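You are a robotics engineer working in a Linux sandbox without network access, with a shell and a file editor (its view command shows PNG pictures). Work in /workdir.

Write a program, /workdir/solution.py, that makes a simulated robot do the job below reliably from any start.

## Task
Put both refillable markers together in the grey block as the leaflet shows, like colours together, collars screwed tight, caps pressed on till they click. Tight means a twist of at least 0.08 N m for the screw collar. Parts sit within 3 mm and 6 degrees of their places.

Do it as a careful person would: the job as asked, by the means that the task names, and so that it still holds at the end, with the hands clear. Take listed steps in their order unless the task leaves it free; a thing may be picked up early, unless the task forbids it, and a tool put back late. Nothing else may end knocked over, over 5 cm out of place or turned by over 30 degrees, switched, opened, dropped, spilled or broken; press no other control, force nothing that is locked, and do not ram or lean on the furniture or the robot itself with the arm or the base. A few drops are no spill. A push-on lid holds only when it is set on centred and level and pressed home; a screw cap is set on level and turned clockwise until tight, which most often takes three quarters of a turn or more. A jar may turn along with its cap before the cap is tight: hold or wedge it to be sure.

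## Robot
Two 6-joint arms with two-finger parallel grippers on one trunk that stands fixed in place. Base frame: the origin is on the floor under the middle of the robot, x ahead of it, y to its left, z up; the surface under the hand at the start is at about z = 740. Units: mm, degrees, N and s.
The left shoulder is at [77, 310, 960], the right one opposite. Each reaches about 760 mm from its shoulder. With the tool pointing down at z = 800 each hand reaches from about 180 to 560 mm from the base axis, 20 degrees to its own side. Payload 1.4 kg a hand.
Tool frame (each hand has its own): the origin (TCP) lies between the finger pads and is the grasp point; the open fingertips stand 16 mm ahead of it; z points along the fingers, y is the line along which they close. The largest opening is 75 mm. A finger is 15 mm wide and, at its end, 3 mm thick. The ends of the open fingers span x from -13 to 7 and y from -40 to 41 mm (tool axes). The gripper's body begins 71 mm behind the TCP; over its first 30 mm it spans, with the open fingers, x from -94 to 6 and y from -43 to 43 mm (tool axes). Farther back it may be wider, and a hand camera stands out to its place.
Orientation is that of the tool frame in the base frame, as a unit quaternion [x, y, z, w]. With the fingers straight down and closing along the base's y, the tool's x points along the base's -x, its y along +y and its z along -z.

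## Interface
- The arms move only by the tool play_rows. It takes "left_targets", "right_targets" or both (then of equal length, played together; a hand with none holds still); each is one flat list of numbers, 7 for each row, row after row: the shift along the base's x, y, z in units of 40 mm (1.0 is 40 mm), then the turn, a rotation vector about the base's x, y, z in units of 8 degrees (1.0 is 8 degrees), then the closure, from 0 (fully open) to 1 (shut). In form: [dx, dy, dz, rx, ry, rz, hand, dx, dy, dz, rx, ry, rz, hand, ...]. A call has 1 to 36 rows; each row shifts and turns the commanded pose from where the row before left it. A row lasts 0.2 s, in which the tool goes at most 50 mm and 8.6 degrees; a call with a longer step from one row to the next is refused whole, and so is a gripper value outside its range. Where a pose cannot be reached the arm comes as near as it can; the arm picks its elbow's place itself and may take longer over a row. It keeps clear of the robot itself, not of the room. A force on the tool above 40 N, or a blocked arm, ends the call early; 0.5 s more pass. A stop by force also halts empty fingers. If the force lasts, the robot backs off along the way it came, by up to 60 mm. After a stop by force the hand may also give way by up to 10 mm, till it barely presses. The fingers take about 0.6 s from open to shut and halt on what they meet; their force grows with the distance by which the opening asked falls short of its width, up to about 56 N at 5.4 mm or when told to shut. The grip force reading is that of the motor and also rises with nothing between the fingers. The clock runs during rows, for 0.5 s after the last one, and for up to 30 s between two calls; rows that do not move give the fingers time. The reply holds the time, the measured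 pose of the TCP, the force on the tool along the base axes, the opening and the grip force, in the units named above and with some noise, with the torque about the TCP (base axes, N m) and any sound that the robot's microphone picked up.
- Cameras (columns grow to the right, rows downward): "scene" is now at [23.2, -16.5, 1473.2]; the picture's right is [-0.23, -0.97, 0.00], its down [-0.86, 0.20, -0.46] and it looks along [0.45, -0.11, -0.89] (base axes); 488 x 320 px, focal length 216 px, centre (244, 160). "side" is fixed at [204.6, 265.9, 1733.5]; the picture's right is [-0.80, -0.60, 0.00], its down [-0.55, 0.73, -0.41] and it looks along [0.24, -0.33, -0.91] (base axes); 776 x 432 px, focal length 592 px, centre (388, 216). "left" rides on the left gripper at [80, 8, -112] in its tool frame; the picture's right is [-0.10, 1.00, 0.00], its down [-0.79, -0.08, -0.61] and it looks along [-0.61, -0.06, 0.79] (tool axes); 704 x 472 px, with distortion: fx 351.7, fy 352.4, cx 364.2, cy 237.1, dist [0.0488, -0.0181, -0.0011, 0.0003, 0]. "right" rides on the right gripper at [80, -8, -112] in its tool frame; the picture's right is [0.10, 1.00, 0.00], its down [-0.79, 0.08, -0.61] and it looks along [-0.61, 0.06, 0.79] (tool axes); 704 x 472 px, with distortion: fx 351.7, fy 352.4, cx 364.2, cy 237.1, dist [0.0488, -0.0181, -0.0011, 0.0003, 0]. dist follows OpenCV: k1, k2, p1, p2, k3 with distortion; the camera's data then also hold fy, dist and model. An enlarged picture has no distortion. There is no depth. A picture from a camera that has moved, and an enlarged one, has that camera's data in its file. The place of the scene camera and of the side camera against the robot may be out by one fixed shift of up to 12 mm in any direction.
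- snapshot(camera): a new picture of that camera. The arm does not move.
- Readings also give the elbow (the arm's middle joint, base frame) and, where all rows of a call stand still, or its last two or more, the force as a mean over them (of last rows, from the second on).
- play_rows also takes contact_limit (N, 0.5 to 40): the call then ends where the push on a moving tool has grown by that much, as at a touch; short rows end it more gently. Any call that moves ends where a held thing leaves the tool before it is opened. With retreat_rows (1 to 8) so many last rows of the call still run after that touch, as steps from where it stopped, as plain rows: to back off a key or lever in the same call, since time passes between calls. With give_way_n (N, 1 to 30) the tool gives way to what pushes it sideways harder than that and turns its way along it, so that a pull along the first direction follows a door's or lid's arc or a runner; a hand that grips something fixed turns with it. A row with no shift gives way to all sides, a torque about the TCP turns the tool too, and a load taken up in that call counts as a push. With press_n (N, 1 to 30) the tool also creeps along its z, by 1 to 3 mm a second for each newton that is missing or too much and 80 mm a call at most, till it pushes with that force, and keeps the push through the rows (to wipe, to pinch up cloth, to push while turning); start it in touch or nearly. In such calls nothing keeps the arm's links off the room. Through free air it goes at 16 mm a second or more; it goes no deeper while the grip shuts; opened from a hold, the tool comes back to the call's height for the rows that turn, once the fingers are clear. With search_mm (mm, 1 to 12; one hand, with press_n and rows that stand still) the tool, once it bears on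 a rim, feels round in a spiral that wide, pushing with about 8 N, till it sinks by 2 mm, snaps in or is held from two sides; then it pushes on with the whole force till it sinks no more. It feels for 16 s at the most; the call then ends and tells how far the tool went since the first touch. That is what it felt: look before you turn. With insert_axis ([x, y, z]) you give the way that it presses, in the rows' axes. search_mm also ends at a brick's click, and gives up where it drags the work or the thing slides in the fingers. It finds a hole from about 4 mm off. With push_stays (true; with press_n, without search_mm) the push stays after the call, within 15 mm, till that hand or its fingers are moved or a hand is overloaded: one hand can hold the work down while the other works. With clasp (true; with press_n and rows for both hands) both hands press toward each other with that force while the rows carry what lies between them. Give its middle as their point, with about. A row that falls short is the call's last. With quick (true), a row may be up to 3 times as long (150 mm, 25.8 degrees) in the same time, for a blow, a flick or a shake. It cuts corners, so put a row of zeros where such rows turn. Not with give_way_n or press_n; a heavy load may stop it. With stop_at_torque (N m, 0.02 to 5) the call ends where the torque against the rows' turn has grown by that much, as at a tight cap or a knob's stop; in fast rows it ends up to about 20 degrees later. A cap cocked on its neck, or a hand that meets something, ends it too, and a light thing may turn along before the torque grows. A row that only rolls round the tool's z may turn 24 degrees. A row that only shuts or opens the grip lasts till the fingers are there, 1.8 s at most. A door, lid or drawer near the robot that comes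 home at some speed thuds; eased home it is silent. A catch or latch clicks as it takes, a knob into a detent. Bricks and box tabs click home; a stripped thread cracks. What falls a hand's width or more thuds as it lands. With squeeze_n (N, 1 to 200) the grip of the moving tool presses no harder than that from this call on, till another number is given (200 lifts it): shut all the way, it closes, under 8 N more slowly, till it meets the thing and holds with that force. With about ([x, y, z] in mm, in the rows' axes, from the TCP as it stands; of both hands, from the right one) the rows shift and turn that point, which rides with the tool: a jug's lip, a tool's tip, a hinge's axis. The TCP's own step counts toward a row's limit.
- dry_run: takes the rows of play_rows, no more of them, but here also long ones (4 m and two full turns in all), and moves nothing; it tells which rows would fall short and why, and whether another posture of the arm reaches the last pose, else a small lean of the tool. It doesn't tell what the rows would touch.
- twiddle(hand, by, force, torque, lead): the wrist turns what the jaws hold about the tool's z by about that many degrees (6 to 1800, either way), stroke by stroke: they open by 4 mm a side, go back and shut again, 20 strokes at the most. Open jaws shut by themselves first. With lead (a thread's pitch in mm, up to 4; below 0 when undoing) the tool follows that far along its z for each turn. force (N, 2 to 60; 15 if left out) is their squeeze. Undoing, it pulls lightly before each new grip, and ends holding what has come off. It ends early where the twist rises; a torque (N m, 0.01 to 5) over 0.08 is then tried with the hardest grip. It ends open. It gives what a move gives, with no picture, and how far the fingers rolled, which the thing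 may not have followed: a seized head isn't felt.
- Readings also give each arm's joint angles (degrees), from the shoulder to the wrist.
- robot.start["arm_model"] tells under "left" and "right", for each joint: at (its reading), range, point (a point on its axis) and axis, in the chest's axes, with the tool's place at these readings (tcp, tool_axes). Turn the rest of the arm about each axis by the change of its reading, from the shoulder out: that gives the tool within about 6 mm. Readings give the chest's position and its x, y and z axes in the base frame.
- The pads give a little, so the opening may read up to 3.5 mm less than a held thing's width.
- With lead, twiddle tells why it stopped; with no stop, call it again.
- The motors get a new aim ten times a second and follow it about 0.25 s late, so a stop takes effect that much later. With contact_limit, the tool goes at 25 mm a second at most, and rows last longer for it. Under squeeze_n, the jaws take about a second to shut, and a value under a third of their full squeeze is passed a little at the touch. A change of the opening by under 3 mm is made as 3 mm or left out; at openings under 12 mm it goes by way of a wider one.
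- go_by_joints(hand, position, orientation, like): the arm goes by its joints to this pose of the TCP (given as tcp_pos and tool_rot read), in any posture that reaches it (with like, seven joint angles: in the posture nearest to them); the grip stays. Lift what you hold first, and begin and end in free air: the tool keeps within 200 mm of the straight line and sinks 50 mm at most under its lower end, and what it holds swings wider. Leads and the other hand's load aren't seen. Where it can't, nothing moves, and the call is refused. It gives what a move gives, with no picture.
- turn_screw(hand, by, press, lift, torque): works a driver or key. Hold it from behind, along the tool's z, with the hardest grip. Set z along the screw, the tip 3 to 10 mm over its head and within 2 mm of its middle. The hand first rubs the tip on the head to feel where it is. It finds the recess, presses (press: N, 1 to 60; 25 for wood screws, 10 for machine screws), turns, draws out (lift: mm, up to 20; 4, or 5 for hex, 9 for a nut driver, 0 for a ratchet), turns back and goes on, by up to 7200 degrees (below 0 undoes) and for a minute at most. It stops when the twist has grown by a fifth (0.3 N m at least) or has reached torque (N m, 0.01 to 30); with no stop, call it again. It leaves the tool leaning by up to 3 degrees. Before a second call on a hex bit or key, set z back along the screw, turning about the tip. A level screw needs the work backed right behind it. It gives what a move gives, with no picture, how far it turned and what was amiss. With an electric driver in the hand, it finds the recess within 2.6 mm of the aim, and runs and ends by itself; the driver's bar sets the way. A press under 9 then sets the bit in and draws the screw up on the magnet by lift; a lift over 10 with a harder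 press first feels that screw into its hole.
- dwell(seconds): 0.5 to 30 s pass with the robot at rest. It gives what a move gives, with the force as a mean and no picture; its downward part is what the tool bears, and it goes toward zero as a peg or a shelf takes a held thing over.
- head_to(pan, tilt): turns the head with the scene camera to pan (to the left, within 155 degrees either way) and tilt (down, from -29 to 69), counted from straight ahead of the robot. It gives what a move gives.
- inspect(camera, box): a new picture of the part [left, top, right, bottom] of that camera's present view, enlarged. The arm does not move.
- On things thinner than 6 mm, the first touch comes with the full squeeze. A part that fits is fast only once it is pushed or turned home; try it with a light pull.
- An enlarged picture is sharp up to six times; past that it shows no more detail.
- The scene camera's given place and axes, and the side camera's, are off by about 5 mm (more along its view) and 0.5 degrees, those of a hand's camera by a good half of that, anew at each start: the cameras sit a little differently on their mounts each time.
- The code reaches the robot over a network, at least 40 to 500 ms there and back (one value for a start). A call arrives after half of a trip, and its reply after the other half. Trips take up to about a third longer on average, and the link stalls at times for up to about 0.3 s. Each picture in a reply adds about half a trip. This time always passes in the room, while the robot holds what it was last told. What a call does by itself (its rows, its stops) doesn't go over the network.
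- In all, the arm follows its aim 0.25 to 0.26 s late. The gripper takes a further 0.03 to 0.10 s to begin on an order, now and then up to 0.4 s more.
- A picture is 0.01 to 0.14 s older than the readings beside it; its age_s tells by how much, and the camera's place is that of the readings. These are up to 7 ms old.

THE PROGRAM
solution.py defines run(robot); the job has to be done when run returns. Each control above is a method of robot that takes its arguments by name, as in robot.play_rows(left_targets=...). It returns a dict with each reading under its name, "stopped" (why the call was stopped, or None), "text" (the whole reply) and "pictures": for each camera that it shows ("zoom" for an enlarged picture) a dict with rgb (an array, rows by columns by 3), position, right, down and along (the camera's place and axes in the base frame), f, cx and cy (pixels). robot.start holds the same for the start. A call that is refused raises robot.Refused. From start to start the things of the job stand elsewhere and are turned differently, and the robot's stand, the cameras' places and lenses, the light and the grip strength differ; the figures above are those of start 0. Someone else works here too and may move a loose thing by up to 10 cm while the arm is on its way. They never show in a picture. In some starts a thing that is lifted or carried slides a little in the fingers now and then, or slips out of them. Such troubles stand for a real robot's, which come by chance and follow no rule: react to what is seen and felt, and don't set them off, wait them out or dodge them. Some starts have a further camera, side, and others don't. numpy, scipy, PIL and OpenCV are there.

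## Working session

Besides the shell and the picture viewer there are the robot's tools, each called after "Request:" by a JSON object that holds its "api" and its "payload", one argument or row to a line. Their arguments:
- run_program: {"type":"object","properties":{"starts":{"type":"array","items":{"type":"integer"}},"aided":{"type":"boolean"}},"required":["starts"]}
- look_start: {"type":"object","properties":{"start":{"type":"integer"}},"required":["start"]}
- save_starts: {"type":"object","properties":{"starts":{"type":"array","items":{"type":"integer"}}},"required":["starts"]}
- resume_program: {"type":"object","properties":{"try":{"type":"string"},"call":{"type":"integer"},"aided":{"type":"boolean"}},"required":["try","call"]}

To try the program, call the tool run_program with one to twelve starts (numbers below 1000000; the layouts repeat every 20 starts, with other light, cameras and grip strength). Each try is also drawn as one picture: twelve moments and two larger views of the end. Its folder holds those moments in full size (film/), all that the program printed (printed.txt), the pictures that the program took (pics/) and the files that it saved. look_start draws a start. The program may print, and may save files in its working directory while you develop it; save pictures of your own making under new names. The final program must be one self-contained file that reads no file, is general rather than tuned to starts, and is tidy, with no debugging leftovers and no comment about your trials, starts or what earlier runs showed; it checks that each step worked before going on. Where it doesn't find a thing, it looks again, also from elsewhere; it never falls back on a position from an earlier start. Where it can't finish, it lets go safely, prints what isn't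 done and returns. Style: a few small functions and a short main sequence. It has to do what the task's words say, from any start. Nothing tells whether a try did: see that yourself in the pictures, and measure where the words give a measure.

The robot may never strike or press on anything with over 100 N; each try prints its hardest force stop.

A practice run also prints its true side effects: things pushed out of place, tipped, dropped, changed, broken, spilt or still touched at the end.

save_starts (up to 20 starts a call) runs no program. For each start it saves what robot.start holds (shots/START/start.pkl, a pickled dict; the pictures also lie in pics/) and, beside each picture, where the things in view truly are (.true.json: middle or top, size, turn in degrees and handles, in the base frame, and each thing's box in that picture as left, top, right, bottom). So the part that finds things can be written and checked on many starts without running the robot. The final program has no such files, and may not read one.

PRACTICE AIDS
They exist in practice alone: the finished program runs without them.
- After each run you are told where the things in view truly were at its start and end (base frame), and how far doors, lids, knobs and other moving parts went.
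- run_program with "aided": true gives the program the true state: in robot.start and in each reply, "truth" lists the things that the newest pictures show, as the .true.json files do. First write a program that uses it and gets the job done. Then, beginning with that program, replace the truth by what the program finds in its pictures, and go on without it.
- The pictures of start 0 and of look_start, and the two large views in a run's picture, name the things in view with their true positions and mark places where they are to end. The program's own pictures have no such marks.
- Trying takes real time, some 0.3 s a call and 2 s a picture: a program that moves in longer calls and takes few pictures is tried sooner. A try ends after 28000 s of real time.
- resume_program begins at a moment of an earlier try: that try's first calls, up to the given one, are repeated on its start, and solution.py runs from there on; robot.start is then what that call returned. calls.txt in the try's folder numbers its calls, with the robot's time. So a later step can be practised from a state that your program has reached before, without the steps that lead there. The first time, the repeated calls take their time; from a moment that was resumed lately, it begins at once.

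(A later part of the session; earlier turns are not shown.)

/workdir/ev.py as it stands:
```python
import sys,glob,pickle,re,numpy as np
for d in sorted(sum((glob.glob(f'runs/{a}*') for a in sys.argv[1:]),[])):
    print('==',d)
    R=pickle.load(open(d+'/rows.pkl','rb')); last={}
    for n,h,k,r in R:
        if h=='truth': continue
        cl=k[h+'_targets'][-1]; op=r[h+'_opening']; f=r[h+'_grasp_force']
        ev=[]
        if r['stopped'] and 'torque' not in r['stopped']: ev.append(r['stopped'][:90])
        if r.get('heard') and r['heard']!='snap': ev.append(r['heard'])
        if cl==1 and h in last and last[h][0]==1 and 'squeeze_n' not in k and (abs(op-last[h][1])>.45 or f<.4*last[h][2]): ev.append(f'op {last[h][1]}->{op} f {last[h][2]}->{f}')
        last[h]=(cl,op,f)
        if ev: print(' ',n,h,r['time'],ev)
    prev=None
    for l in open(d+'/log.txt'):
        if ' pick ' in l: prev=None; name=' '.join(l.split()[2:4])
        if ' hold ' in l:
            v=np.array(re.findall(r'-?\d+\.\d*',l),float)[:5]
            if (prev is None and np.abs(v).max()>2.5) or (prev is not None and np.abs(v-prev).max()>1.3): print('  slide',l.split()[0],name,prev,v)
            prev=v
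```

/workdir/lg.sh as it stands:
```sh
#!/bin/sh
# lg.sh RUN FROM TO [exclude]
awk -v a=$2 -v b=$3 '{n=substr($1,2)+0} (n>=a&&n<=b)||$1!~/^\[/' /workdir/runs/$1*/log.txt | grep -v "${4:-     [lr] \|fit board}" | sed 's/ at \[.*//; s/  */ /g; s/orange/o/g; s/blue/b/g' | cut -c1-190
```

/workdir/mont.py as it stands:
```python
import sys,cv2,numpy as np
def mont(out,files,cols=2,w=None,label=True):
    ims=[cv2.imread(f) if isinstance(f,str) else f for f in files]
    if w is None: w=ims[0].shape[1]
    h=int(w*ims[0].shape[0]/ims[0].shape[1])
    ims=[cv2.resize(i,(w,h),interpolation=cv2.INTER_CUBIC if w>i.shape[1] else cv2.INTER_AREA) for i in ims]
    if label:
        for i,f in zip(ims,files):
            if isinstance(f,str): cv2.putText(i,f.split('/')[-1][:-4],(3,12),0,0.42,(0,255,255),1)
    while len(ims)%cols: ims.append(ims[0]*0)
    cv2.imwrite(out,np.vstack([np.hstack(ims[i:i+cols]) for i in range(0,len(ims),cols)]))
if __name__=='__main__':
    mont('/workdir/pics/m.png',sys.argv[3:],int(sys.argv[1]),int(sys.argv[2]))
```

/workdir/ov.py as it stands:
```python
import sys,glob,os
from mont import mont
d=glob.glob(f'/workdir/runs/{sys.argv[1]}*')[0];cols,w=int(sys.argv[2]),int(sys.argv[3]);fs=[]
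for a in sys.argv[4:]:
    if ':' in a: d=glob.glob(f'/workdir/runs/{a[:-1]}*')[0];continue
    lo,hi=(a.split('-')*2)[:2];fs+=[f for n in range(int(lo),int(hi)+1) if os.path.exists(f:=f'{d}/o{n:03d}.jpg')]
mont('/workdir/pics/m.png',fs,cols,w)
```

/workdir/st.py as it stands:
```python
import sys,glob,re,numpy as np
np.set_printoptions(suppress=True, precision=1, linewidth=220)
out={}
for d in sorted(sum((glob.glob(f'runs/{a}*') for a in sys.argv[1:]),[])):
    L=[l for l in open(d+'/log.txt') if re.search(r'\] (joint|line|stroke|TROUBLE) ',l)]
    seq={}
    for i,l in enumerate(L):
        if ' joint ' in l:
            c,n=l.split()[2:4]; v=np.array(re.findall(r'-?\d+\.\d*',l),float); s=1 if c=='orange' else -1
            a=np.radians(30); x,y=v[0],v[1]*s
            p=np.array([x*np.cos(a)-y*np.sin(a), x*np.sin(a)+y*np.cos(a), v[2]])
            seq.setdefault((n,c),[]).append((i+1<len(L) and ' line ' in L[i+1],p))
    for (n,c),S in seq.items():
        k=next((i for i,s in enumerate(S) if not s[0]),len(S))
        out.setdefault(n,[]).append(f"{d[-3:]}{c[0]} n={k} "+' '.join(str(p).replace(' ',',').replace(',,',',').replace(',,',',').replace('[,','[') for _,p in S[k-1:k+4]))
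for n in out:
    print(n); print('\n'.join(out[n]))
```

```bash
cd /workdir && ./lg.sh 023_start113 8 20 "survey"; echo; ./lg.sh 023_start106 8 90 "survey\|far \|fit \|     [lr] .*t [0-9.]* F .*[0-9] *$"; python3 ev.py 023
```

```text
[8] l 7 [ -40.8 -130. -90.6 0. 30. -0.1] t 11.10 F [-3.2, 1.0, -1.2] M [-0.02, -0.05, -0.06] op 75.00 0.00 
[9] fit fingers q 0.45 d [-0.42 -0.2 -0.27 0. -0. 0. ]
[9] far fingers q 0.84 d [-2.97 -1.84 4.29 -0.03 0. 0.02]
[9] fit fingers q 0.89 d [-0.01 -0. 0.04 -0. 0. 0. ]
[9] fit fingers q 0.89 d [-0. -0. 0.01 -0. 0. 0. ]
[10] l 10 [ 201. -103.8 43.9 -4.1 -12.5 -35.6] t 14.40 F [-2.1, 1.3, 0.0] M [-0.01, -0.02, 0.09] op 15.30 0.00 
[11] far board+ q 0.82 d [-16.97 10.73 16.99 -5.21 0.61 1.8 ]
[11] far board+ q 0.85 d [-0.2 -0.29 0.84 -0.02 -0.02 -0.03]
[11] far board+ q 0.85 d [-0.03 -0.06 0.13 -0.01 -0. -0. ]
[11] sight 0.85 [-13.48 31.34 -4.95 2.09 5.1 0.74]
[12] l 4 [ 29.7 -14.2 -17. -11.8 -18.1 1.6] t 16.80 F [5.4, -2.7, -0.9] M [0.07, 0.06, 0.02] op 15.30 0.00 
[13] far board+ q 0.54 d [-2.6 2.63 -4.09 -0.88 -1.39 -0.17]
[13] far board+ q 0.61 d [ 0.28 0.26 -0.7 -0.12 -0.04 0.23]
[13] far board+ q 0.62 d [ 0.04 0.01 -0.13 -0.02 -0.01 0.04]
[13] sight 0.62 [ 5.73 3.79 -6.53 0.91 0.48 1.44]
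[14] l 4 [-90.4 2.6 -2.5 0.2 0.4 -5. ] t 19.10 F [4.0, -1.5, -1.6] M [0.02, 0.04, 0.0] op 15.30 0.00 
[15] far board+ q 0.54 d [-8.53 3.73 -8.34 -2.07 -2.32 0.9 ]
[15] far board+ q 0.64 d [ 0.04 0.23 -0.21 -0.01 -0.01 0.22]
[15] far board+ q 0.64 d [ 0.01 0.05 -0.03 0. -0. 0.04]
[15] sight 0.64 [ 12.63 8.78 -11.1 1.14 1.59 2.7 ]
[16] l 3 [ 0.8 0.3 -71.9 0.2 0.2 0. ] t 21.30 F [0.6, -2.3, -0.2] M [0.03, 0.04, 0.05] op 15.30 0.10 
[17] far board+ q 0.48 d [-1.71 4.77 -7.3 -3.19 0.54 1.68]
[17] far board+ q 0.44 d [-0.07 -0.19 1.1 0.63 -0.25 0.24]
[17] far board+ q 0.30 d [ 0.25 0.81 -0.12 -0.31 0.1 -0.07]
[17] sight 0.30 [ 0.1 0.26 -14.12 0.58 3.37 0.43]
[17] Traceback (most recent call last):
 File "solution.py", line 879, in run
 try: _run(_Robot(robot))
 ~~~~^^^^^^^^^^^^^^^
 File "solution.py", line 828, in run
 calibrate(bench, arm)
 ~~~~~~~~~^^^^^^^^^^^^
 File "solution.py", line 639, in calibrate
 raise Trouble("no sight")
<run_path>.Trouble: no sight


[11] sight 1.00 [ 0.03 4.27 12.34 2.47 -1.32 -1.61]
[13] sight 0.99 [-1.88 0.43 1.06 0.74 -0.09 -0.33]
[15] sight 0.99 [ 1.72 0.17 1.45 -0.19 -0.04 0.15]
[17] sight 0.89 [ 1. 0.71 0.98 -0.08 -0.12 0.16]
[23] sight 0.95 [ 2.41 -1.31 7.34 -0.81 0.91 3.08]
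[25] sight 0.99 [-1.32 1.56 0.16 -0.41 0.22 0.76]
[27] sight 0.93 [ 1.31 -1.42 0.19 0.08 0.01 -0.43]
[29] sight 0.87 [ 0.52 -0.81 1.1 0.16 -0.19 -0.2 ]
[35] sight 1.00 [ 0. 2.03 0.85 -0.1 0.06 0.09]
[37] pick o barrel [ 2.05 0.71 -50.98]
[39] pick o barrel [-0.49 1.13 -0.52]
[42] hold [-1.21 -0.01 -1.05 0.17 0.11 27.34]
[43] l 4 [ 0.4 0.2 83.7 0.3 0.4 0.1] t 73.70 F [-9.1, 1.4, -1.2] M [0.0, -0.03, 0.01] op 7.20 0.00 stopped in row 4 (left hand): the held thing left the tool; the commanded pose is now the m
[43] TROUBLE the left arm met something
[43] saved
[47] saved
[48] TROUBLE moved o barrel [ -0.38 -2.97 -97.45]
[51] sight 1.00 [ 0.2 -0.09 0.11 0. 0.03 -0.03]
[53] pick o barrel [ 1.91 0.99 -51.05]
[55] pick o barrel [-0.14 0.05 -0.01]
[58] hold [-0.24 0.13 -0.37 -0.1 0.11 27.09]
[62] sight 1.00 [ 0.04 -0.37 -0.66 0.14 0.19 -0.15]
[63] sight 1.00 [ 0.1 -0.01 0.01 0. 0.03 -0.01]
[64] hold [-0.29 0.12 -0.27 -0.07 -0.04 26.99]
[64] joint o barrel [ 1.72 -0.95 90.98 0.2 -0.31 0.07]
[64] line o barrel [ -1.72 0.94 -73.48 -0.2 0.31 -0.07]
[66] sight 0.98 [-0.49 -0.71 -0.55 -0.01 0.03 -0.12]
[67] hold [-0.37 0.11 -0.18 -0.03 -0.05 26.91]
[67] joint o barrel [ 2.16 -2.73 20. -0.05 -0.23 0.19]
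[67] line o barrel [-2.18 2.72 -2.5 0.05 0.23 -0.19]
[69] sight 0.98 [-0.02 0.04 -0.44 -0.01 0.02 0.01]
[70] hold [-0.42 0.1 -0.16 -0.03 -0.12 26.81]
[70] joint o barrel [ 0.14 -0.39 17.16 0.01 -0.17 0.1 ]
[70] line o barrel [-0.15 0.39 0.34 -0.01 0.17 -0.1 ]
[72] sight 0.99 [ 0.06 -0.46 1.38 -0.05 -0.14 -0.09]
[73] hold [-0.5 0.1 -0.13 0.01 -0.1 26.7 ]
[73] joint o barrel [ 3.32 -2.09 15.08 -0.29 -0.76 -0. ]
[73] TROUBLE the o barrel caught 15.08
[76] sight 1.00 [-0.77 -1.15 -0.6 0.08 0.06 -0.12]
[77] sight 1.00 [-0.04 -0.07 0.03 0.03 -0.01 0.01]
[78] hold [-0.53 0.1 -0.13 0.04 -0.15 26.57]
[78] joint o barrel [ 1.22 -3.57 88.23 0.03 0.06 0.18]
[78] line o barrel [ -0.34 3.13 -70.73 -0.03 -0.06 -0.18]
[80] sight 0.94 [ 0.74 1.34 -0.3 0.01 0. 0.17]
[81] hold [-0.57 0.1 -0.1 0.06 -0.12 26.45]
[81] joint o barrel [ 1.32 0.97 18.18 0.07 0.19 0.04]
[81] line o barrel [-0.41 -1.42 -0.68 -0.07 -0.19 -0.04]
[83] sight 0.97 [ 0.06 0.15 0.03 -0.03 0. 0.01]
[84] hold [-0.59 0.11 -0.11 0.09 -0.09 26.31]
[84] joint o barrel [ 0.58 -0.69 16.76 0.02 0.27 -0.14]
[84] line o barrel [ 0.32 0.25 0.74 -0.02 -0.27 0.14]
[86] sight 0.96 [ 0.33 0.36 1.08 -0.05 -0.06 0.04]
[87] hold [-0.62 0.11 -0.08 0.11 -0.05 26.18]
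[87] joint o barrel [ 0.91 -0.75 14.42 0.12 0.01 0.12]
[87] TROUBLE the o barrel caught 14.42
[90] sight 1.00 [-0.66 -0.84 -0.94 0.08 0.13 -0.09]
== runs/023_start106
  43 left 73.7 ['stopped in row 4 (left hand): the held thing left the tool; the commanded pose is now the ', 'op 31.2->7.2 f 19.8->0.0']
  292 left 484.7 ['op 19.4->20.1 f 2.3->5.8']
  321 right 535.4 ['op 18.6->19.8 f 3.5->7.0']
  629 right 1190.7 ['op 8.7->9.9 f 39.2->7.4']
  slide [485] blue collar [-0.75  0.02  1.21 -0.46  1.62] [-4.01  0.06  2.6  -3.32 13.26]
  slide [603] orange nib [-0.39  0.28  1.06  0.23 -0.8 ] [-0.42  0.36  1.35  0.3   0.86]
== runs/023_start109
  310 right 385.3 ['op 19.4->20.1 f 1.6->6.1']
  slide [245] blue valve [-0.73  0.16  0.63  1.86  0.47] [-0.22 -0.02 -0.44  0.54  0.02]
  slide [575] blue cap [-1.14 -0.03 -1.52 -0.26  1.07] [-1.96 -0.17 -1.36 -1.48  3.95]
== runs/023_start110
  261 left 445.6 ['op 19.4->20.0 f 1.9->5.3']
  292 right 501.7 ['op 19.4->20.0 f 2.2->5.2']
  slide [670] blue cap [-0.54 -0.13 -1.19 -0.41  0.4 ] [-0.89 -0.15 -1.14 -0.73  1.71]
== runs/023_start113
```

```bash
cd /workdir && python3 ov.py 023_start113 2 704 11 13 15 17 && ./lg.sh 023_start106 64 88 "survey\|far \|fit \|hold"
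```

```text
[64] joint o barrel [ 1.72 -0.95 90.98 0.2 -0.31 0.07]
[64] line o barrel [ -1.72 0.94 -73.48 -0.2 0.31 -0.07]
[65] l 13 [ -0.5 0.1 -70.4 -0.2 -0. 0.2] t 113.40 F [-1.5, 1.1, -0.9] M [-0.01, -0.03, 0.0] op 31.20 19.90 
[66] sight 0.98 [-0.49 -0.71 -0.55 -0.01 0.03 -0.12]
[67] joint o barrel [ 2.16 -2.73 20. -0.05 -0.23 0.19]
[67] line o barrel [-2.18 2.72 -2.5 0.05 0.23 -0.19]
[68] l 8 [-0.5 1.5 -2.1 -0. 0.1 0. ] t 117.90 F [0.7, -0.3, -1.0] M [-0.03, -0.01, -0.03] op 31.20 20.60 
[69] sight 0.98 [-0.02 0.04 -0.44 -0.01 0.02 0.01]
[70] joint o barrel [ 0.14 -0.39 17.16 0.01 -0.17 0.1 ]
[70] line o barrel [-0.15 0.39 0.34 -0.01 0.17 -0.1 ]
[71] l 4 [ 0.1 0.1 -7.3 0. 0.1 0. ] t 121.50 F [-1.6, 0.7, 4.1] M [0.0, 0.13, -0.02] op 31.20 19.50 
[72] sight 0.99 [ 0.06 -0.46 1.38 -0.05 -0.14 -0.09]
[73] joint o barrel [ 3.32 -2.09 15.08 -0.29 -0.76 -0. ]
[73] TROUBLE the o barrel caught 15.08
[74] l 3 [ 1.6 -1. 77.1 -0.2 -0.4 0.1] t 125.00 F [-0.5, 1.0, -2.2] M [-0.04, -0.06, 0.01] op 31.20 20.00 
[75] l 1 [-1.6 1.3 0.1 0.3 0.8 -0. ] t 126.20 F [2.0, -1.1, -0.2] M [0.03, 0.02, -0.01] op 31.20 20.30 
[76] sight 1.00 [-0.77 -1.15 -0.6 0.08 0.06 -0.12]
[77] sight 1.00 [-0.04 -0.07 0.03 0.03 -0.01 0.01]
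[78] joint o barrel [ 1.22 -3.57 88.23 0.03 0.06 0.18]
[78] line o barrel [ -0.34 3.13 -70.73 -0.03 -0.06 -0.18]
[79] l 13 [ 0.3 0.8 -70.1 -0.1 -0. 0.3] t 132.60 F [1.8, -0.3, 0.4] M [-0.04, 0.0, -0.02] op 31.20 20.20 
[80] sight 0.94 [ 0.74 1.34 -0.3 0.01 0. 0.17]
[81] joint o barrel [ 1.32 0.97 18.18 0.07 0.19 0.04]
[81] line o barrel [-0.41 -1.42 -0.68 -0.07 -0.19 -0.04]
[82] l 8 [-0.5 -1.4 -1.5 -0.1 -0.1 0. ] t 137.00 F [-2.6, 1.6, 0.3] M [0.0, 0.01, -0.02] op 31.20 19.80 
[83] sight 0.97 [ 0.06 0.15 0.03 -0.03 0. 0.01]
[84] joint o barrel [ 0.58 -0.69 16.76 0.02 0.27 -0.14]
[84] line o barrel [ 0.32 0.25 0.74 -0.02 -0.27 0.14]
[85] l 4 [-0. -0.1 -7.3 -0. -0.1 0.2] t 140.50 F [1.2, 0.0, 6.8] M [0.09, 0.02, 0.03] op 31.20 20.30 
[86] sight 0.96 [ 0.33 0.36 1.08 -0.05 -0.06 0.04]
[87] joint o barrel [ 0.91 -0.75 14.42 0.12 0.01 0.12]
[87] TROUBLE the o barrel caught 14.42
[88] l 4 [ 0.5 -0.2 77.5 0.1 -0. 0.2] t 144.30 F [6.6, -3.1, -1.1] M [-0.04, -0.02, -0.02] op 31.20 20.10 
```

View /workdir/pics/m.png

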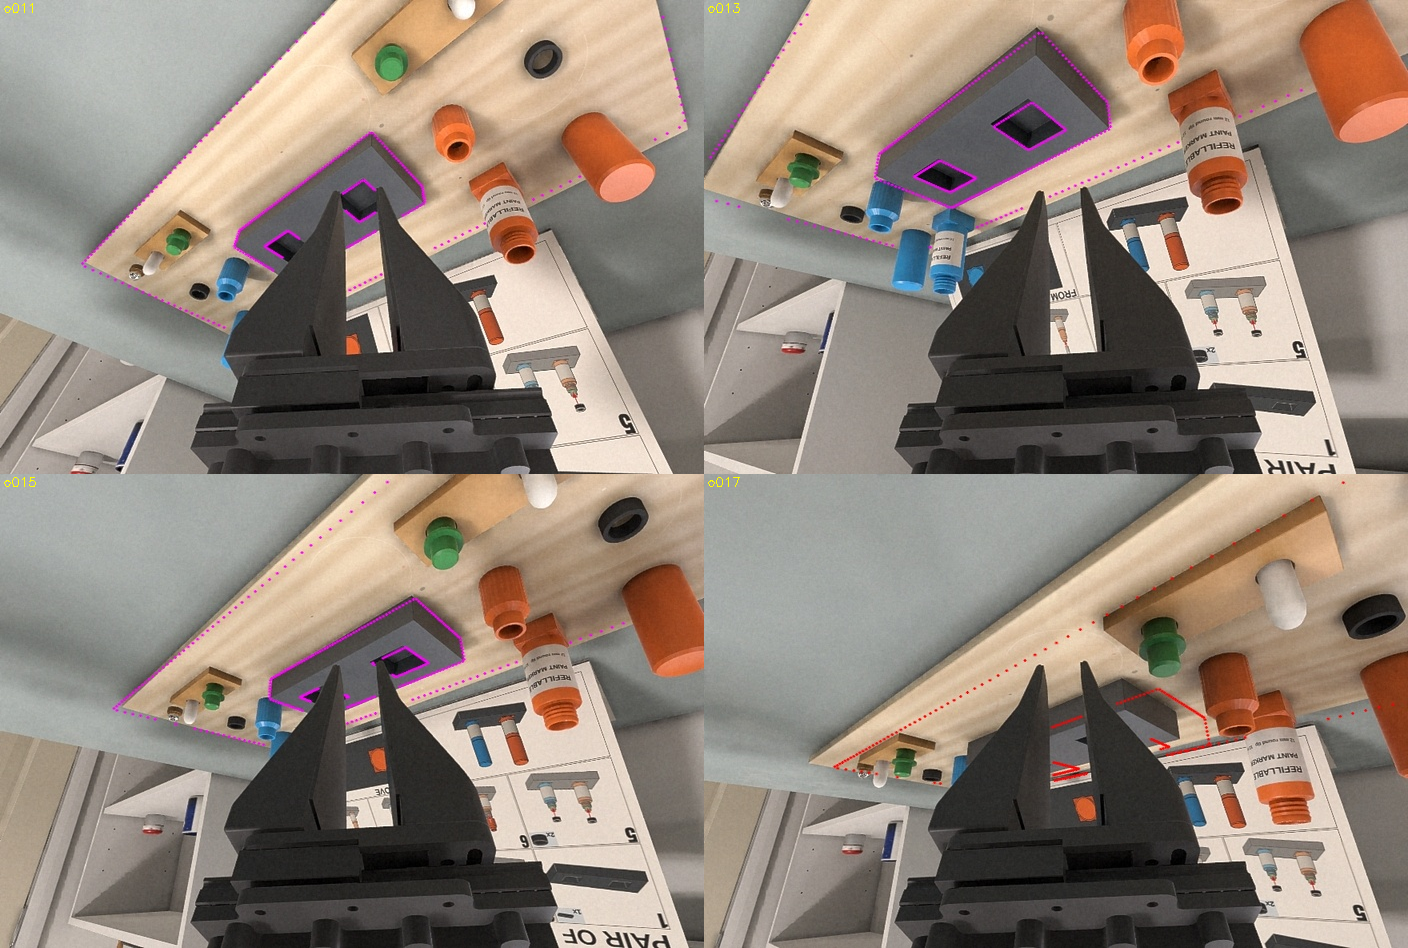

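```bash
cd /workdir && ./lg.sh 023_start106 90 112 "survey\|far \|fit \|hold\|sight" | cut -c1-150; echo; ./lg.sh 023_start109 98 146 "survey\|far \|fit \|hold\|sight\|line\|     [lr] "; python3 st.py 021 | sed -n '/^barrel/,/^ball/p'
```

```text
[92] joint o barrel [-2.34 1.14 85.79 0.3 0.28 -0.04]
[92] line o barrel [ 1.44 -0.7 -68.29 -0.3 -0.28 0.04]
[93] l 13 [ 0.1 0.3 -69.9 -0.1 -0.1 0.3] t 152.30 F [2.1, -1.4, -0.1] M [0.03, 0.05, 0.01] op 31.20 20.30 
[95] joint o barrel [-0.73 0.69 16.36 -0.08 -0.12 -0.13]
[95] line o barrel [-0.17 -0.25 1.14 0.08 0.12 0.13]
[96] l 4 [-0.3 -0.2 -8.5 0.1 0. 0.2] t 156.00 F [0.2, 0.4, -0.8] M [0.0, 0.03, -0.02] op 31.20 20.20 
[98] joint o barrel [ 0.08 0.1 9.27 -0.15 0.01 0.19]
[99] l 5 [ 0.1 -0.5 -10.4 0.1 -0. -0. ] t 159.90 F [2.4, -0.8, 6.1] M [0.16, 0.05, 0.01] op 31.20 20.40 
[101] joint o barrel [ 0.66 -0.32 0.02 -0.12 -0.12 0.24]
[102] l 2 [0. 0. 0. 0. 0. 0.] {'squeeze_n': 20} t 163.40 F [-0.2, 0.3, 1.9] M [0.0, 0.03, 0.0] op 44.10 0.00 
[104] joint o barrel [ 0.25 -0.16 0. 0.01 0.01 -0.04]
[105] l 3 [ 0.6 0.3 54. -0.2 -0.1 0.2] t 166.90 F [-2.6, 1.1, -1.8] M [-0.01, -0.04, -0.01] op 44.10 0.00 
[106] l 15 [-207.9 280.9 71.6 0.3 -0.4 25. ] t 171.00 F [1.9, 0.2, 0.4] M [0.04, -0.07, 0.06] op 44.10 0.10 
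[106] saved
[108] r 1 [ 0.7 -3.2 0.6 -0.2 -0. -0.1] t 173.90 F [-1.0, 0.5, -0.9] M [-0.02, -0.02, 0.0] op 48.30 0.00 
[109] r 15 [283.2 194.2 -69.1 -0. 0.6 26.4] t 178.40 F [5.6, 1.0, -0.3] M [-0.04, 0.05, -0.04] op 48.30 0.10 
[111] r 8 [ -1. 1.1 -10. 0. -0.1 0.1] t 182.10 F [2.5, 0.0, 0.4] M [0.0, -0.02, -0.01] op 48.30 0.10 
[112] pick b barrel [ 1.64 4.9 -53.29]

[100] joint b barrel [-0.07 -1.25 18.96 0.1 -0.15 -0.07]
[103] joint b barrel [-1.29 -0.2 15.39 -0.05 0.22 0.14]
[106] joint b barrel [-0.35 0.27 18.23 0.04 0.03 0.26]
[109] joint b barrel [ 0.4 0.57 13.78 0.21 -0.22 -0.06]
[109] TROUBLE the b barrel caught 13.78
[115] joint b barrel [ 1.95 1.56 102.56 0.37 -0.58 0.06]
[118] joint b barrel [ 0.61 2.12 22.36 0.23 -0.31 0.2 ]
[121] joint b barrel [ 1.17 0.81 19.44 0.12 -0.14 0.03]
[124] joint b barrel [ 0.98 1.01 14.3 0.14 -0.11 0.06]
[124] TROUBLE the b barrel caught 14.30
[129] joint b barrel [-0.61 0.55 96.95 0.08 -0.06 0.28]
[132] joint b barrel [-1.44 -0.44 18.78 0.05 -0.02 0.58]
[135] joint b barrel [ 0.03 -0.1 11.45 0.17 -0.34 -0.16]
[138] joint b barrel [ 0.07 0.31 0.36 0.05 -0.35 -0.14]
[141] joint b barrel [ 0.2 0.43 0.01 -0.02 0. 0.04]
[143] saved
barrel
104o n=3 [0.4,-0.5,17.4] [-0.2,-0.4,10.4] [0.,-0.6,0.,] [0.1,-0.6,-0.,]
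104b n=4 [0.2,-0.,17.5] [0.1,-0.1,10.8] [0.4,0.7,0.3] [0.1,0.7,0.3]
105o n=5 [0.1,-0.3,18.,] [-0.4,-0.3,10.3] [-0.,-0.,0.5] [0.3,-0.1,0.4]
105b n=6 [-0.3,0.5,16.4] [0.4,0.2,12.2] [0.6,0.4,0.2] [0.4,0.3,0.4]
106o n=2 [-0.2,-0.3,17.5] [-0.1,0.5,12.2] [0.2,-0.2,-0.,] [0.,-0.3,-0.1]
106b n=4 [-0.7,0.2,18.8] [-0.3,0.2,10.8] [-0.1,0.3,0.2] [0.1,0.4,0.4]
107o n=1 [-0.5,0.2,19.7] [-0.2,-0.3,9.6] [-0.,-0.3,0.9] [0.4,0.1,0.2]
107b n=4 [-0.3,0.6,15.1]
108o n=4 [-0.1,-0.1,18.3] [-0.,-0.6,10.1] [0.9,-0.5,0.3] [0.9,-0.5,0.1]
108b n=3 [-0.2,0.6,17.2] [0.,0.4,10.4] [0.3,0.3,1.5] [0.4,-0.1,0.1]
109b n=6 [0.2,-0.1,18.3] [-0.1,-0.2,9.1] [-0.,-0.2,0.5] [-0.,-0.2,0.2]
110o n=3 [0.3,-0.4,18.2] [0.7,-0.4,11.4] [-0.,0.1,1.,] [0.,0.2,0.3]
110b n=7 [-0.,-0.6,18.9] [0.9,-0.3,11.7] [-0.2,-0.3,0.9] [-0.2,-0.1,0.2]
111o n=4 [-0.6,0.4,16.9] [0.3,-0.1,11.,] [0.5,0.1,0.6] [0.4,0.3,0.4]
111b n=4 [0.2,-0.5,17.3] [0.4,-0.8,10.7] [0.6,-0.4,0.,] [0.7,-0.,0.2]
112o n=3 [0.4,0.3,17.7] [-0.2,0.1,11.6] [0.1,-0.2,1.6] [0.2,-0.4,0.5]
112b n=4 [-0.3,-0.1,17.2] [0.4,-0.3,10.7] [0.3,-0.4,0.3] [-0.4,0.,0.3]
113o n=4 [-0.,0.3,15.8] [-0.1,0.3,10.7] [0.5,0.4,0.2] [0.2,0.5,0.2]
113b n=4 [-0.4,0.4,18.1] [0.2,0.2,11.3] [-0.2,0.1,0.7] [-0.1,0.,0.3]
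ball
```

```bash
cd /workdir && python3 ov.py 023_start106 3 560 70 73 87 463 466 485 023_start109: 39 109 345
```

```text
(no output)
```

View /workdir/pics/m.png

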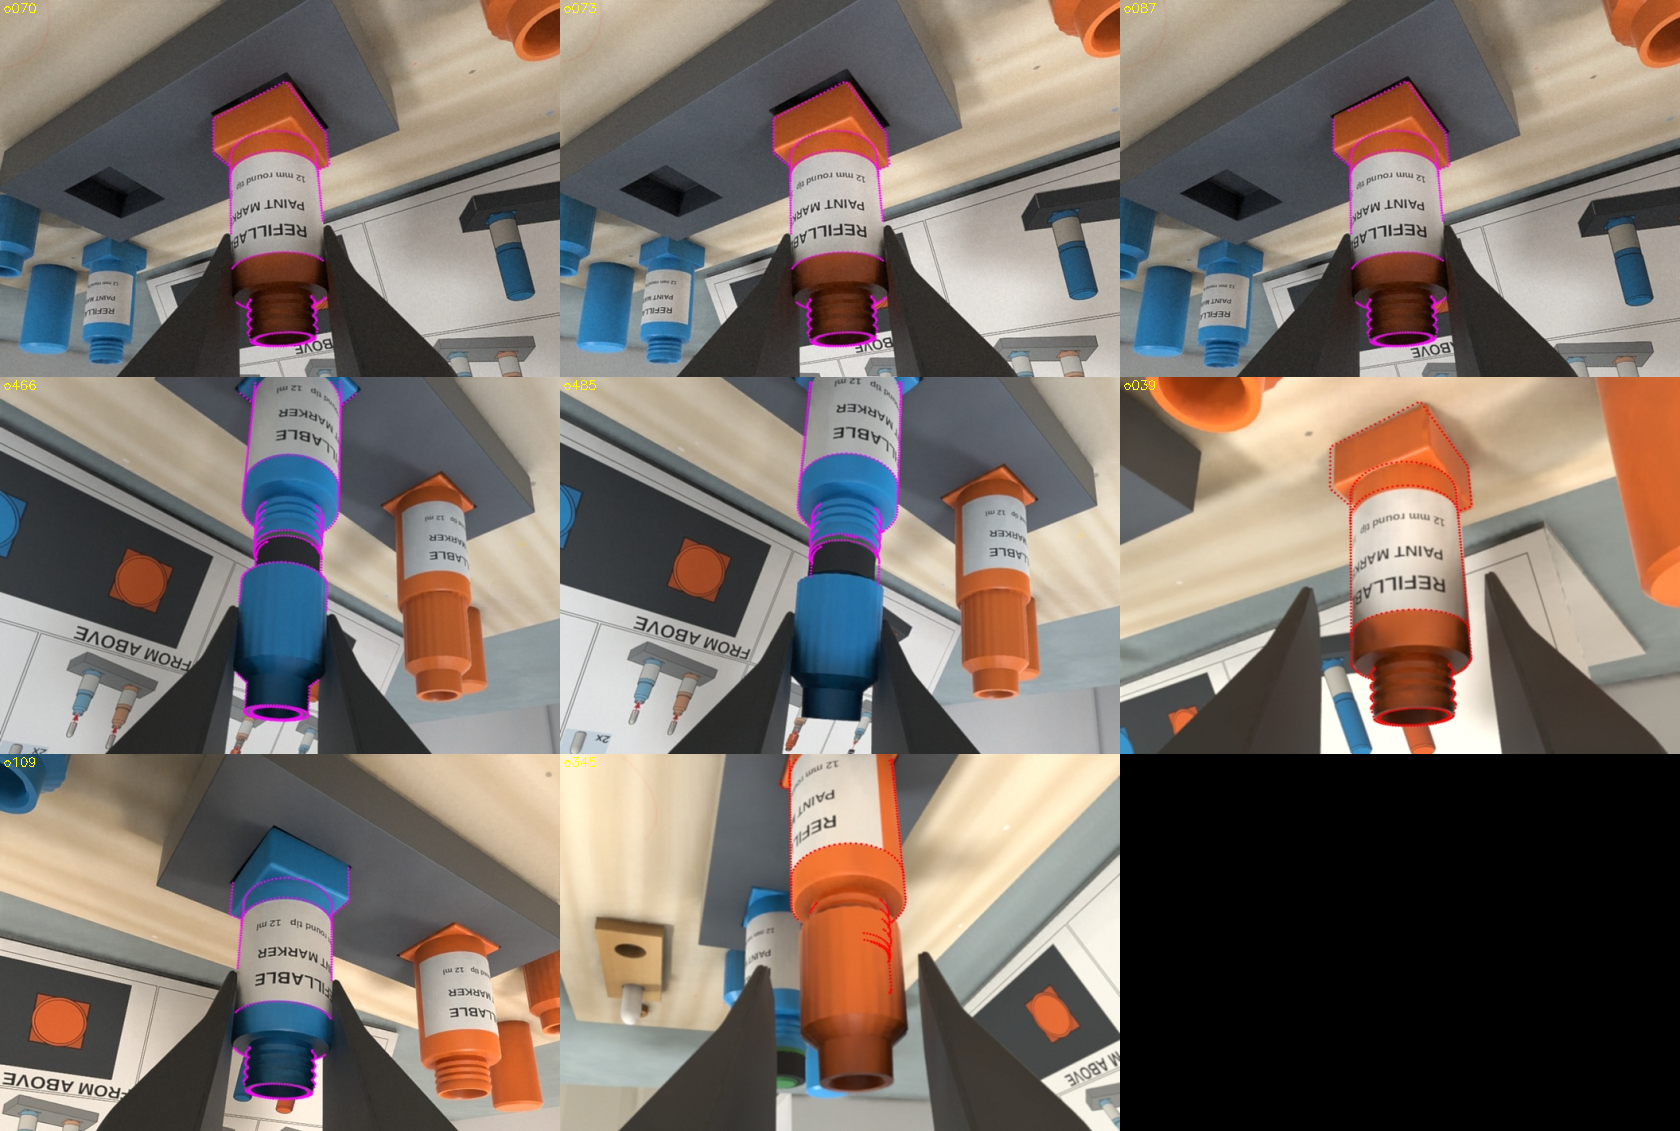

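```bash
cd /workdir && ./lg.sh 023_start106 452 512 "survey\|far \|fit \|hold\|sight\|line" | cut -c1-120; ./lg.sh 023_start106 325 340 "survey\|far \|fit \|hold\|sight\|line\|     [lr] " | tail -4;  ./lg.sh 023_start109 9 39 "survey\|board\|fingers\|     [lr] "; python3 st.py 023 | sed -n '/^valve/,$p'
```

```text
[452] r 4 [-0.6 96.2 0.8 0.1 0.1 9. ] t 825.00 F [-4.8, -2.5, -0.5] M [0.0, -0.04, 0.01] op 27.00 15.50 
[454] joint b collar [ 2.6 4.13 129.19 -0.06 0.18 9.23]
[455] r 9 [ -0.8 -0.5 -26.8 0.2 -0.3 0. ] t 830.20 F [-3.4, -1.9, -0.4] M [0.0, 0.0, 0.02] op 27.00 15.50 
[456] joint b collar [ 2.04 1.97 102.55 -0.11 -0.13 9.22]
[457] r 8 [-0.6 -0.6 -2.5 0.1 -0. -0.1] t 834.10 F [-5.7, -4.1, -0.2] M [0.04, -0.01, 0.02] op 27.00 15.30 
[458] joint b collar [ 1.12 0.97 99.17 -0.23 0.08 9.29]
[459] r 8 [-0.5 0.5 0.5 0.2 -0.1 -0. ] t 837.80 F [0.8, 0.8, 0.9] M [-0.07, 0.02, 0.02] op 27.00 15.30 
[460] joint b collar [-0.23 0.29 96.9 0.15 0.15 9.19]
[461] r 8 [ 0. 0.5 1.2 -0. -0.1 0. ] t 841.60 F [-2.0, -1.0, -0.8] M [-0.01, 0.0, 0.02] op 27.00 15.20 
[462] joint b collar [-0.52 1.06 99.07 0.23 0.12 9.29]
[463] r 8 [ 0.5 -0.2 0.3 -0.1 -0.1 -0.1] t 845.20 F [1.5, 1.8, 0.3] M [0.03, 0.02, 0.01] op 27.00 15.40 
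[464] joint b collar [ 0.46 0.44 99.13 -0.2 0.13 9.22]
[465] r 4 [ 0.1 0.3 -7.2 0.1 -0.1 -0. ] t 848.20 F [0.1, -0.8, 2.9] M [-0.04, 0.09, -0.03] op 27.00 15.60 
[466] joint b collar [ 2.56 1.62 95.71 -0.14 -0.17 9.25]
[466] TROUBLE the b collar caught 95.71
[467] r 2 [ 1.5 -0.2 34.2 0.1 -0.3 0. ] t 850.70 F [-0.2, -0.9, -1.3] M [0.04, -0.04, -0.07] op 27.00 15.00 
[468] r 1 [ 2.3 -0.5 4.3 -0. -0.3 0.2] t 851.80 F [-2.4, -0.6, -1.8] M [0.06, -0.03, -0.02] op 27.00 14.80 
[469] r 1 [-1.3 -0. -0. 0.1 0.2 -0.1] t 852.90 F [3.9, 1.8, 0.4] M [0.0, 0.0, -0.01] op 27.00 14.90 
[471] joint b collar [ 2.18 1.68 128.59 -0.25 0.02 8.93]
[472] r 9 [ 0. 0. -25.9 0.2 -0.3 -0. ] t 858.00 F [-4.4, -1.7, -1.6] M [-0.02, -0.07, 0.02] op 27.00 15.30 
[473] joint b collar [ 2.66 0.6 104.67 -0.19 -0.22 9.09]
[474] r 8 [-0.9 0.5 -3.4 0.1 0. 0. ] t 861.80 F [0.0, 0.6, -0.5] M [-0.01, -0.01, 0.03] op 27.00 15.20 
[475] joint b collar [ 1.62 0.14 99.55 -0.18 -0.03 9.2 ]
[476] r 8 [-0.1 0.8 -0. 0.1 -0. 0. ] t 865.60 F [3.7, 2.3, 0.6] M [0.01, 0.02, -0.04] op 27.00 15.50 
[477] joint b collar [ 1.72 2.76 100.98 -0.15 -0.07 9.21]
[478] r 8 [-0.2 -0.6 -1.1 0.1 -0. -0. ] t 869.40 F [3.2, 0.0, 0.0] M [-0.01, -0.01, -0.02] op 27.00 15.00 
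[479] joint b collar [ 1.36 -0.48 98.71 -0.04 0.1 9.11]
[480] r 8 [-0.2 1.2 0.4 0. -0.1 0. ] t 873.20 F [-2.9, -1.1, -0.3] M [0.0, -0.03, 0.02] op 27.00 15.50 
[481] joint b collar [ 1.6 2.04 100.67 0.19 -0.06 9.27]
[482] r 5 [-0.3 -0.3 -8.2 -0.1 0. -0.1] t 876.40 F [-5.9, -2.9, 3.5] M [-0.01, 0.02, -0.02] op 27.00 15.10 
[483] joint b collar [ 2.96 2.66 95.36 0.23 -0.23 9.17]
[484] r 7 [ -2. -2.2 -11.6 -0. -0. -0.2] t 879.90 F [2.3, 2.3, 7.2] M [-0.11, 0.1, -0.03] op 27.40 16.20 
[485] joint b collar [ 5.21 3.83 93.18 -5.28 7.66 9.18]
[485] TROUBLE the b collar caught 93.18
[486] r 2 [ 4.5 2.3 40.4 0.8 -1.2 0.1] t 882.50 F [0.9, 1.4, -0.8] M [0.06, -0.01, 0.0] op 27.00 15.30 
[487] r 1 [ 6.2 2.4 7. 1. -1.4 0.1] t 883.70 F [4.2, 3.2, 1.5] M [-0.06, 0.03, 0.02] op 27.00 15.10 
[488] r 2 [-9. -5.7 -0.5 5.9 -7.3 -0.2] t 885.20 F [5.4, 3.1, 0.1] M [-0.05, 0.01, -0.01] op 27.00 14.70 
[490] joint b collar [ -0.94 -0.23 126.52 -0.25 -0.01 9.05]
[491] r 9 [ 0.6 0.1 -25.3 0. -0.1 0. ] t 890.20 F [-2.3, -1.5, 0.2] M [-0.01, 0.0, 0.02] op 27.00 15.40 
[492] joint b collar [ 1.9 -0.42 104.56 0.11 -0.16 9.22]
[493] r 8 [-1.5 1.1 -3.5 0. -0. 0.1] t 894.00 F [-2.0, -1.1, 0.1] M [-0.01, 0.04, -0.01] op 27.00 15.30 
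[494] joint b collar [-0.31 0.62 99.3 0.04 -0.05 9.09]
[495] r 4 [ 0.3 -0.4 -7.3 -0. 0.1 -0.1] t 896.80 F [-1.6, -0.3, 0.6] M [0.01, 0.06, -0.01] op 27.00 14.80 
[496] joint b collar [ 0.15 0.27 93.58 0.04 -0.03 8.97]
[497] r 6 [ 0.2 -0.6 -10.7 0. -0.1 -0. ] t 900.00 F [-0.7, -0.1, 0.3] M [-0.01, 0.02, -0.04] op 27.00 15.40 
[498] joint b collar [ 0.86 0.31 82.74 0.03 -0.02 8.94]
[499] r 3 [-0.2 -0.3 -3.9 0. -0.1 0. ] t 902.60 F [1.3, 0.1, 2.9] M [-0.07, 0.12, 0.03] op 27.00 14.90 
[500] joint b collar [ 0.67 0.46 78.99 0.11 -0.27 9.02]
[501] r 2 [0. 0. 0. 0. 0. 0.] {'squeeze_n': 20} t 905.30 F [1.0, 0.3, 0.0] M [-0.01, 0.0, -0.03] op 39.10 0.20 
[502] joint b collar [-0.03 0. 79.11 -0.06 -0.1 -0. ]
[503] r 6 [ -0.4 -2.7 0.3 -11.8 8.9 28.2] t 908.50 F [-5.5, -2.4, -1.0] M [0.01, -0.03, -0.04] op 39.10 0.00 
[504] r 2 [0. 0. 0. 0. 0. 0.] {'squeeze_n': 15} t 910.60 F [0.0, -0.1, 0.2] M [0.02, -0.01, 0.0] op 27.00 12.60 
[505] r 14 [ -0.1 5.9 2.1 2.1 -0.6 -76.7] {'stop_at_torque': 0.2} t 914.40 F [4.1, 2.7, 0.0] M [0.05, 0.05, 0.08] op 27.
[505] stroke None -9.27 [0.05 0.05 0.08] [4.1 2.7 0. ] [ -0.85 0.77 -2.94 0.26 0.04 -37.4 ]
[506] r 2 [0. 0. 0. 0. 0. 0.] {'squeeze_n': 20} t 915.90 F [-2.5, -1.3, 0.0] M [0.0, -0.04, 0.02] op 41.00 0.00 
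[507] joint b collar [ 0.18 -0.05 77.99 0.07 0.82 0. ]
[508] r 13 [-1.4 -5.7 -4.5 -2.3 0.6 76.8] t 920.90 F [-4.8, -2.4, 0.3] M [-0.03, -0.02, -0.02] op 41.00 0.10 
[509] r 2 [0. 0. 0. 0. 0. 0.] {'squeeze_n': 15} t 923.40 F [4.2, 1.6, 1.8] M [-0.03, 0.06, -0.01] op 26.60 13.40 
[510] r 14 [ -0.1 5.9 2.1 2.1 -0.6 -76.7] {'stop_at_torque': 0.2} t 927.30 F [-4.2, -4.0, -1.7] M [0.08, -0.06, 0.04] op
[510] stroke None -9.48 [ 0.08 -0.06 0.04] [-4.2 -4. -1.7] [ 0.54 0.98 -2.84 0.4 -0.3 -37.7 ]
[511] r 2 [0. 0. 0. 0. 0. 0.] {'squeeze_n': 20} t 929.00 F [-2.6, -2.0, -1.2] M [0.09, -0.01, 0.06] op 41.40 0.10 
[512] joint b collar [-0. 0.05 77.78 -0.01 0.03 0. ]
[326] saved
[332] pick o collar [ 0.1 2.91 -44.47]
[334] pick o collar [ 0.45 -0.62 1.05]
[11] sight 1.00 [-1. 2.89 18.45 -1.68 -4.24 2.59]
[13] sight 0.99 [-3.5 1.09 4.86 -0.37 -0.27 0.13]
[15] sight 0.99 [ 4.23 0.98 3.79 0.01 -0.4 0.22]
[17] sight 0.87 [ 0.66 1.64 0.99 0.11 -0.12 0.17]
[23] sight 0.98 [ 0.62 12.83 14.53 2.09 -1.74 -2.83]
[25] sight 0.99 [-2.26 0.27 3.52 0.18 -0.1 -0.17]
[27] sight 0.93 [ 1.72 0.14 1.81 0.1 -0.13 -0.09]
[29] sight 0.87 [ 0.05 -0.82 1.54 0.1 -0.08 -0.08]
[35] sight 0.91 [10.92 6.98 -0.68 0.25 -0.82 1.27]
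[37] fit o_barrel q 0.55 d [ 0.06 -1.27 0.59 0. -0. -0.01]
[37] far o_barrel q 0.68 d [ 1.19 -2.07 -0.2 0.01 -0.01 2.9 ]
[37] pick o barrel [ 2.34 -0.54 -52.07]
[39] fit o_barrel q 0.54 d [ 1.25 1.76 0.35 -0. 0. 0.07]
[39] far o_barrel q 0.63 d [ 1.56 1.85 0.3 0. -0. 0.06]
[39] TROUBLE the o barrel is not where it was
[39] saved
valve
106o n=5 [-0.6,-0.1,85.5] [0.4,-0.1,79.8] [0.7,-0.5,69.8] [0.3,-0.7,66.,] [-0.1,-0.6,66.2]
106b n=3 [-0.4,0.2,85.2] [0.3,0.2,80.5] [0.3,0.3,70.1] [0.8,0.2,66.,] [0.,0.2,66.4]
109o n=5 [0.1,-0.3,86.4] [0.4,-0.4,80.2] [0.3,-0.3,70.,] [-0.1,-0.4,65.7] [-0.,-0.1,66.,]
109b n=3 [-0.5,0.1,86.4] [0.4,0.,81.,] [-0.7,-0.6,69.4] [-0.,-0.7,66.1] [-0.1,-0.4,66.2]
110o n=2 [-0.,-0.,87.9] [-0.8,-0.1,80.2] [0.7,-0.3,70.3] [0.6,-0.2,66.1] [-0.,-0.1,66.5]
110b n=7 [0.1,0.9,86.7] [0.3,-0.3,80.,] [0.3,-0.3,70.6] [-0.2,-0.3,66.9] [-0.1,-0.3,66.,]
ring
106o n=3 [-0.2,-0.6,100.,] [0.4,-0.6,92.3] [1.,-0.4,85.5] [-0.1,-0.2,86.,]
106b n=3 [0.6,-0.1,99.3] [-0.,-0.9,93.2] [0.4,-1.1,85.6] [0.8,-0.7,86.,]
109o n=2 [-0.1,0.2,100.6] [-0.5,-0.3,92.7] [-0.5,-0.3,86.,] [-0.4,-0.3,86.,]
109b n=3 [0.6,0.,100.,] [0.8,-0.,93.4] [0.4,-0.3,85.8] [-0.6,-0.5,86.1]
110o n=4 [-0.2,0.3,99.8] [-0.5,-0.1,92.5] [-0.1,-0.2,86.6] [0.9,-0.4,86.,]
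110b n=5 [-0.2,0.1,100.3] [0.2,0.1,93.5] [0.5,0.1,85.8] [0.2,0.1,86.,]
collar
106o n=4 [-0.1,-0.3,99.1] [1.,-0.5,93.3] [-0.2,-0.5,82.,] [-0.6,0.,79.5] [-0.,-0.,79.2]
106b n=6 [0.6,-0.2,99.1] [3.,-0.1,95.7] [2.7,-0.4,128.6] [2.6,0.8,104.7] [1.5,0.7,99.5]
109o n=2 [-0.1,-0.3,100.6] [-1.1,-1.4,91.2] [0.3,-1.3,83.8] [-0.1,0.,79.3] [0.,0.1,79.2]
109b n=3 [-0.7,-0.4,98.1] [-0.8,-0.4,92.9] [-0.3,-0.4,84.2] [-0.2,0.1,79.4] [-0.,-0.,79.5]
110o n=3 [0.6,-0.8,98.6] [0.5,-0.2,92.5] [0.,-0.1,82.8] [-0.7,0.2,79.6] [-0.,0.,79.5]
110b n=5 [0.4,-0.3,99.2] [0.5,-0.2,94.4] [-0.6,-0.3,82.8] [0.1,0.,79.2] [0.,0.,79.1]
nib
106o n=6 [-0.5,-0.4,113.7] [-0.2,-0.2,108.1] [0.5,-0.1,97.2] [0.,0.,97.5]
106b n=5 [-0.7,0.,113.3] [0.,-0.2,109.3] [0.7,-0.1,97.1] [-0.,-0.1,97.3]
109b n=3 [0.1,-0.5,114.2] [-0.3,-0.4,107.8] [0.3,0.3,97.8] [0.1,0.2,97.5]
110o n=3 [0.5,-0.2,114.1] [-0.2,-0.2,107.7] [1.1,-0.1,97.1] [-0.,-0.,97.2]
110b n=6 [-0.7,0.3,114.6] [0.3,0.3,106.1] [0.2,0.2,98.9] [0.,0.2,96.9]
cap
106o n=3 [0.2,-0.2,131.9] [0.2,-1.2,124.,] [-1.3,-0.7,112.9] [-0.8,-0.4,106.3] [-0.9,0.5,93.6]
106b n=3 [1.2,-0.5,134.2] [-0.9,-0.4,123.2] [-0.4,-0.4,115.4] [-0.5,-0.3,106.8] [0.6,0.4,94.8]
109b n=2 [0.5,1.,134.3] [-0.5,0.1,124.2] [-1.,-0.7,114.7] [1.1,-1.1,106.5] [2.3,-1.3,98.7]
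110o n=3 [-0.5,1.2,131.6] [-1.5,1.1,123.8] [-1.2,0.2,113.7] [-0.5,-0.1,106.7] [-1.,-0.,95.8]
110b n=2 [-1.,0.2,133.5] [-0.8,-0.2,125.7] [-0.5,-0.2,114.8] [0.2,1.,105.6] [1.7,0.8,98.2]
```

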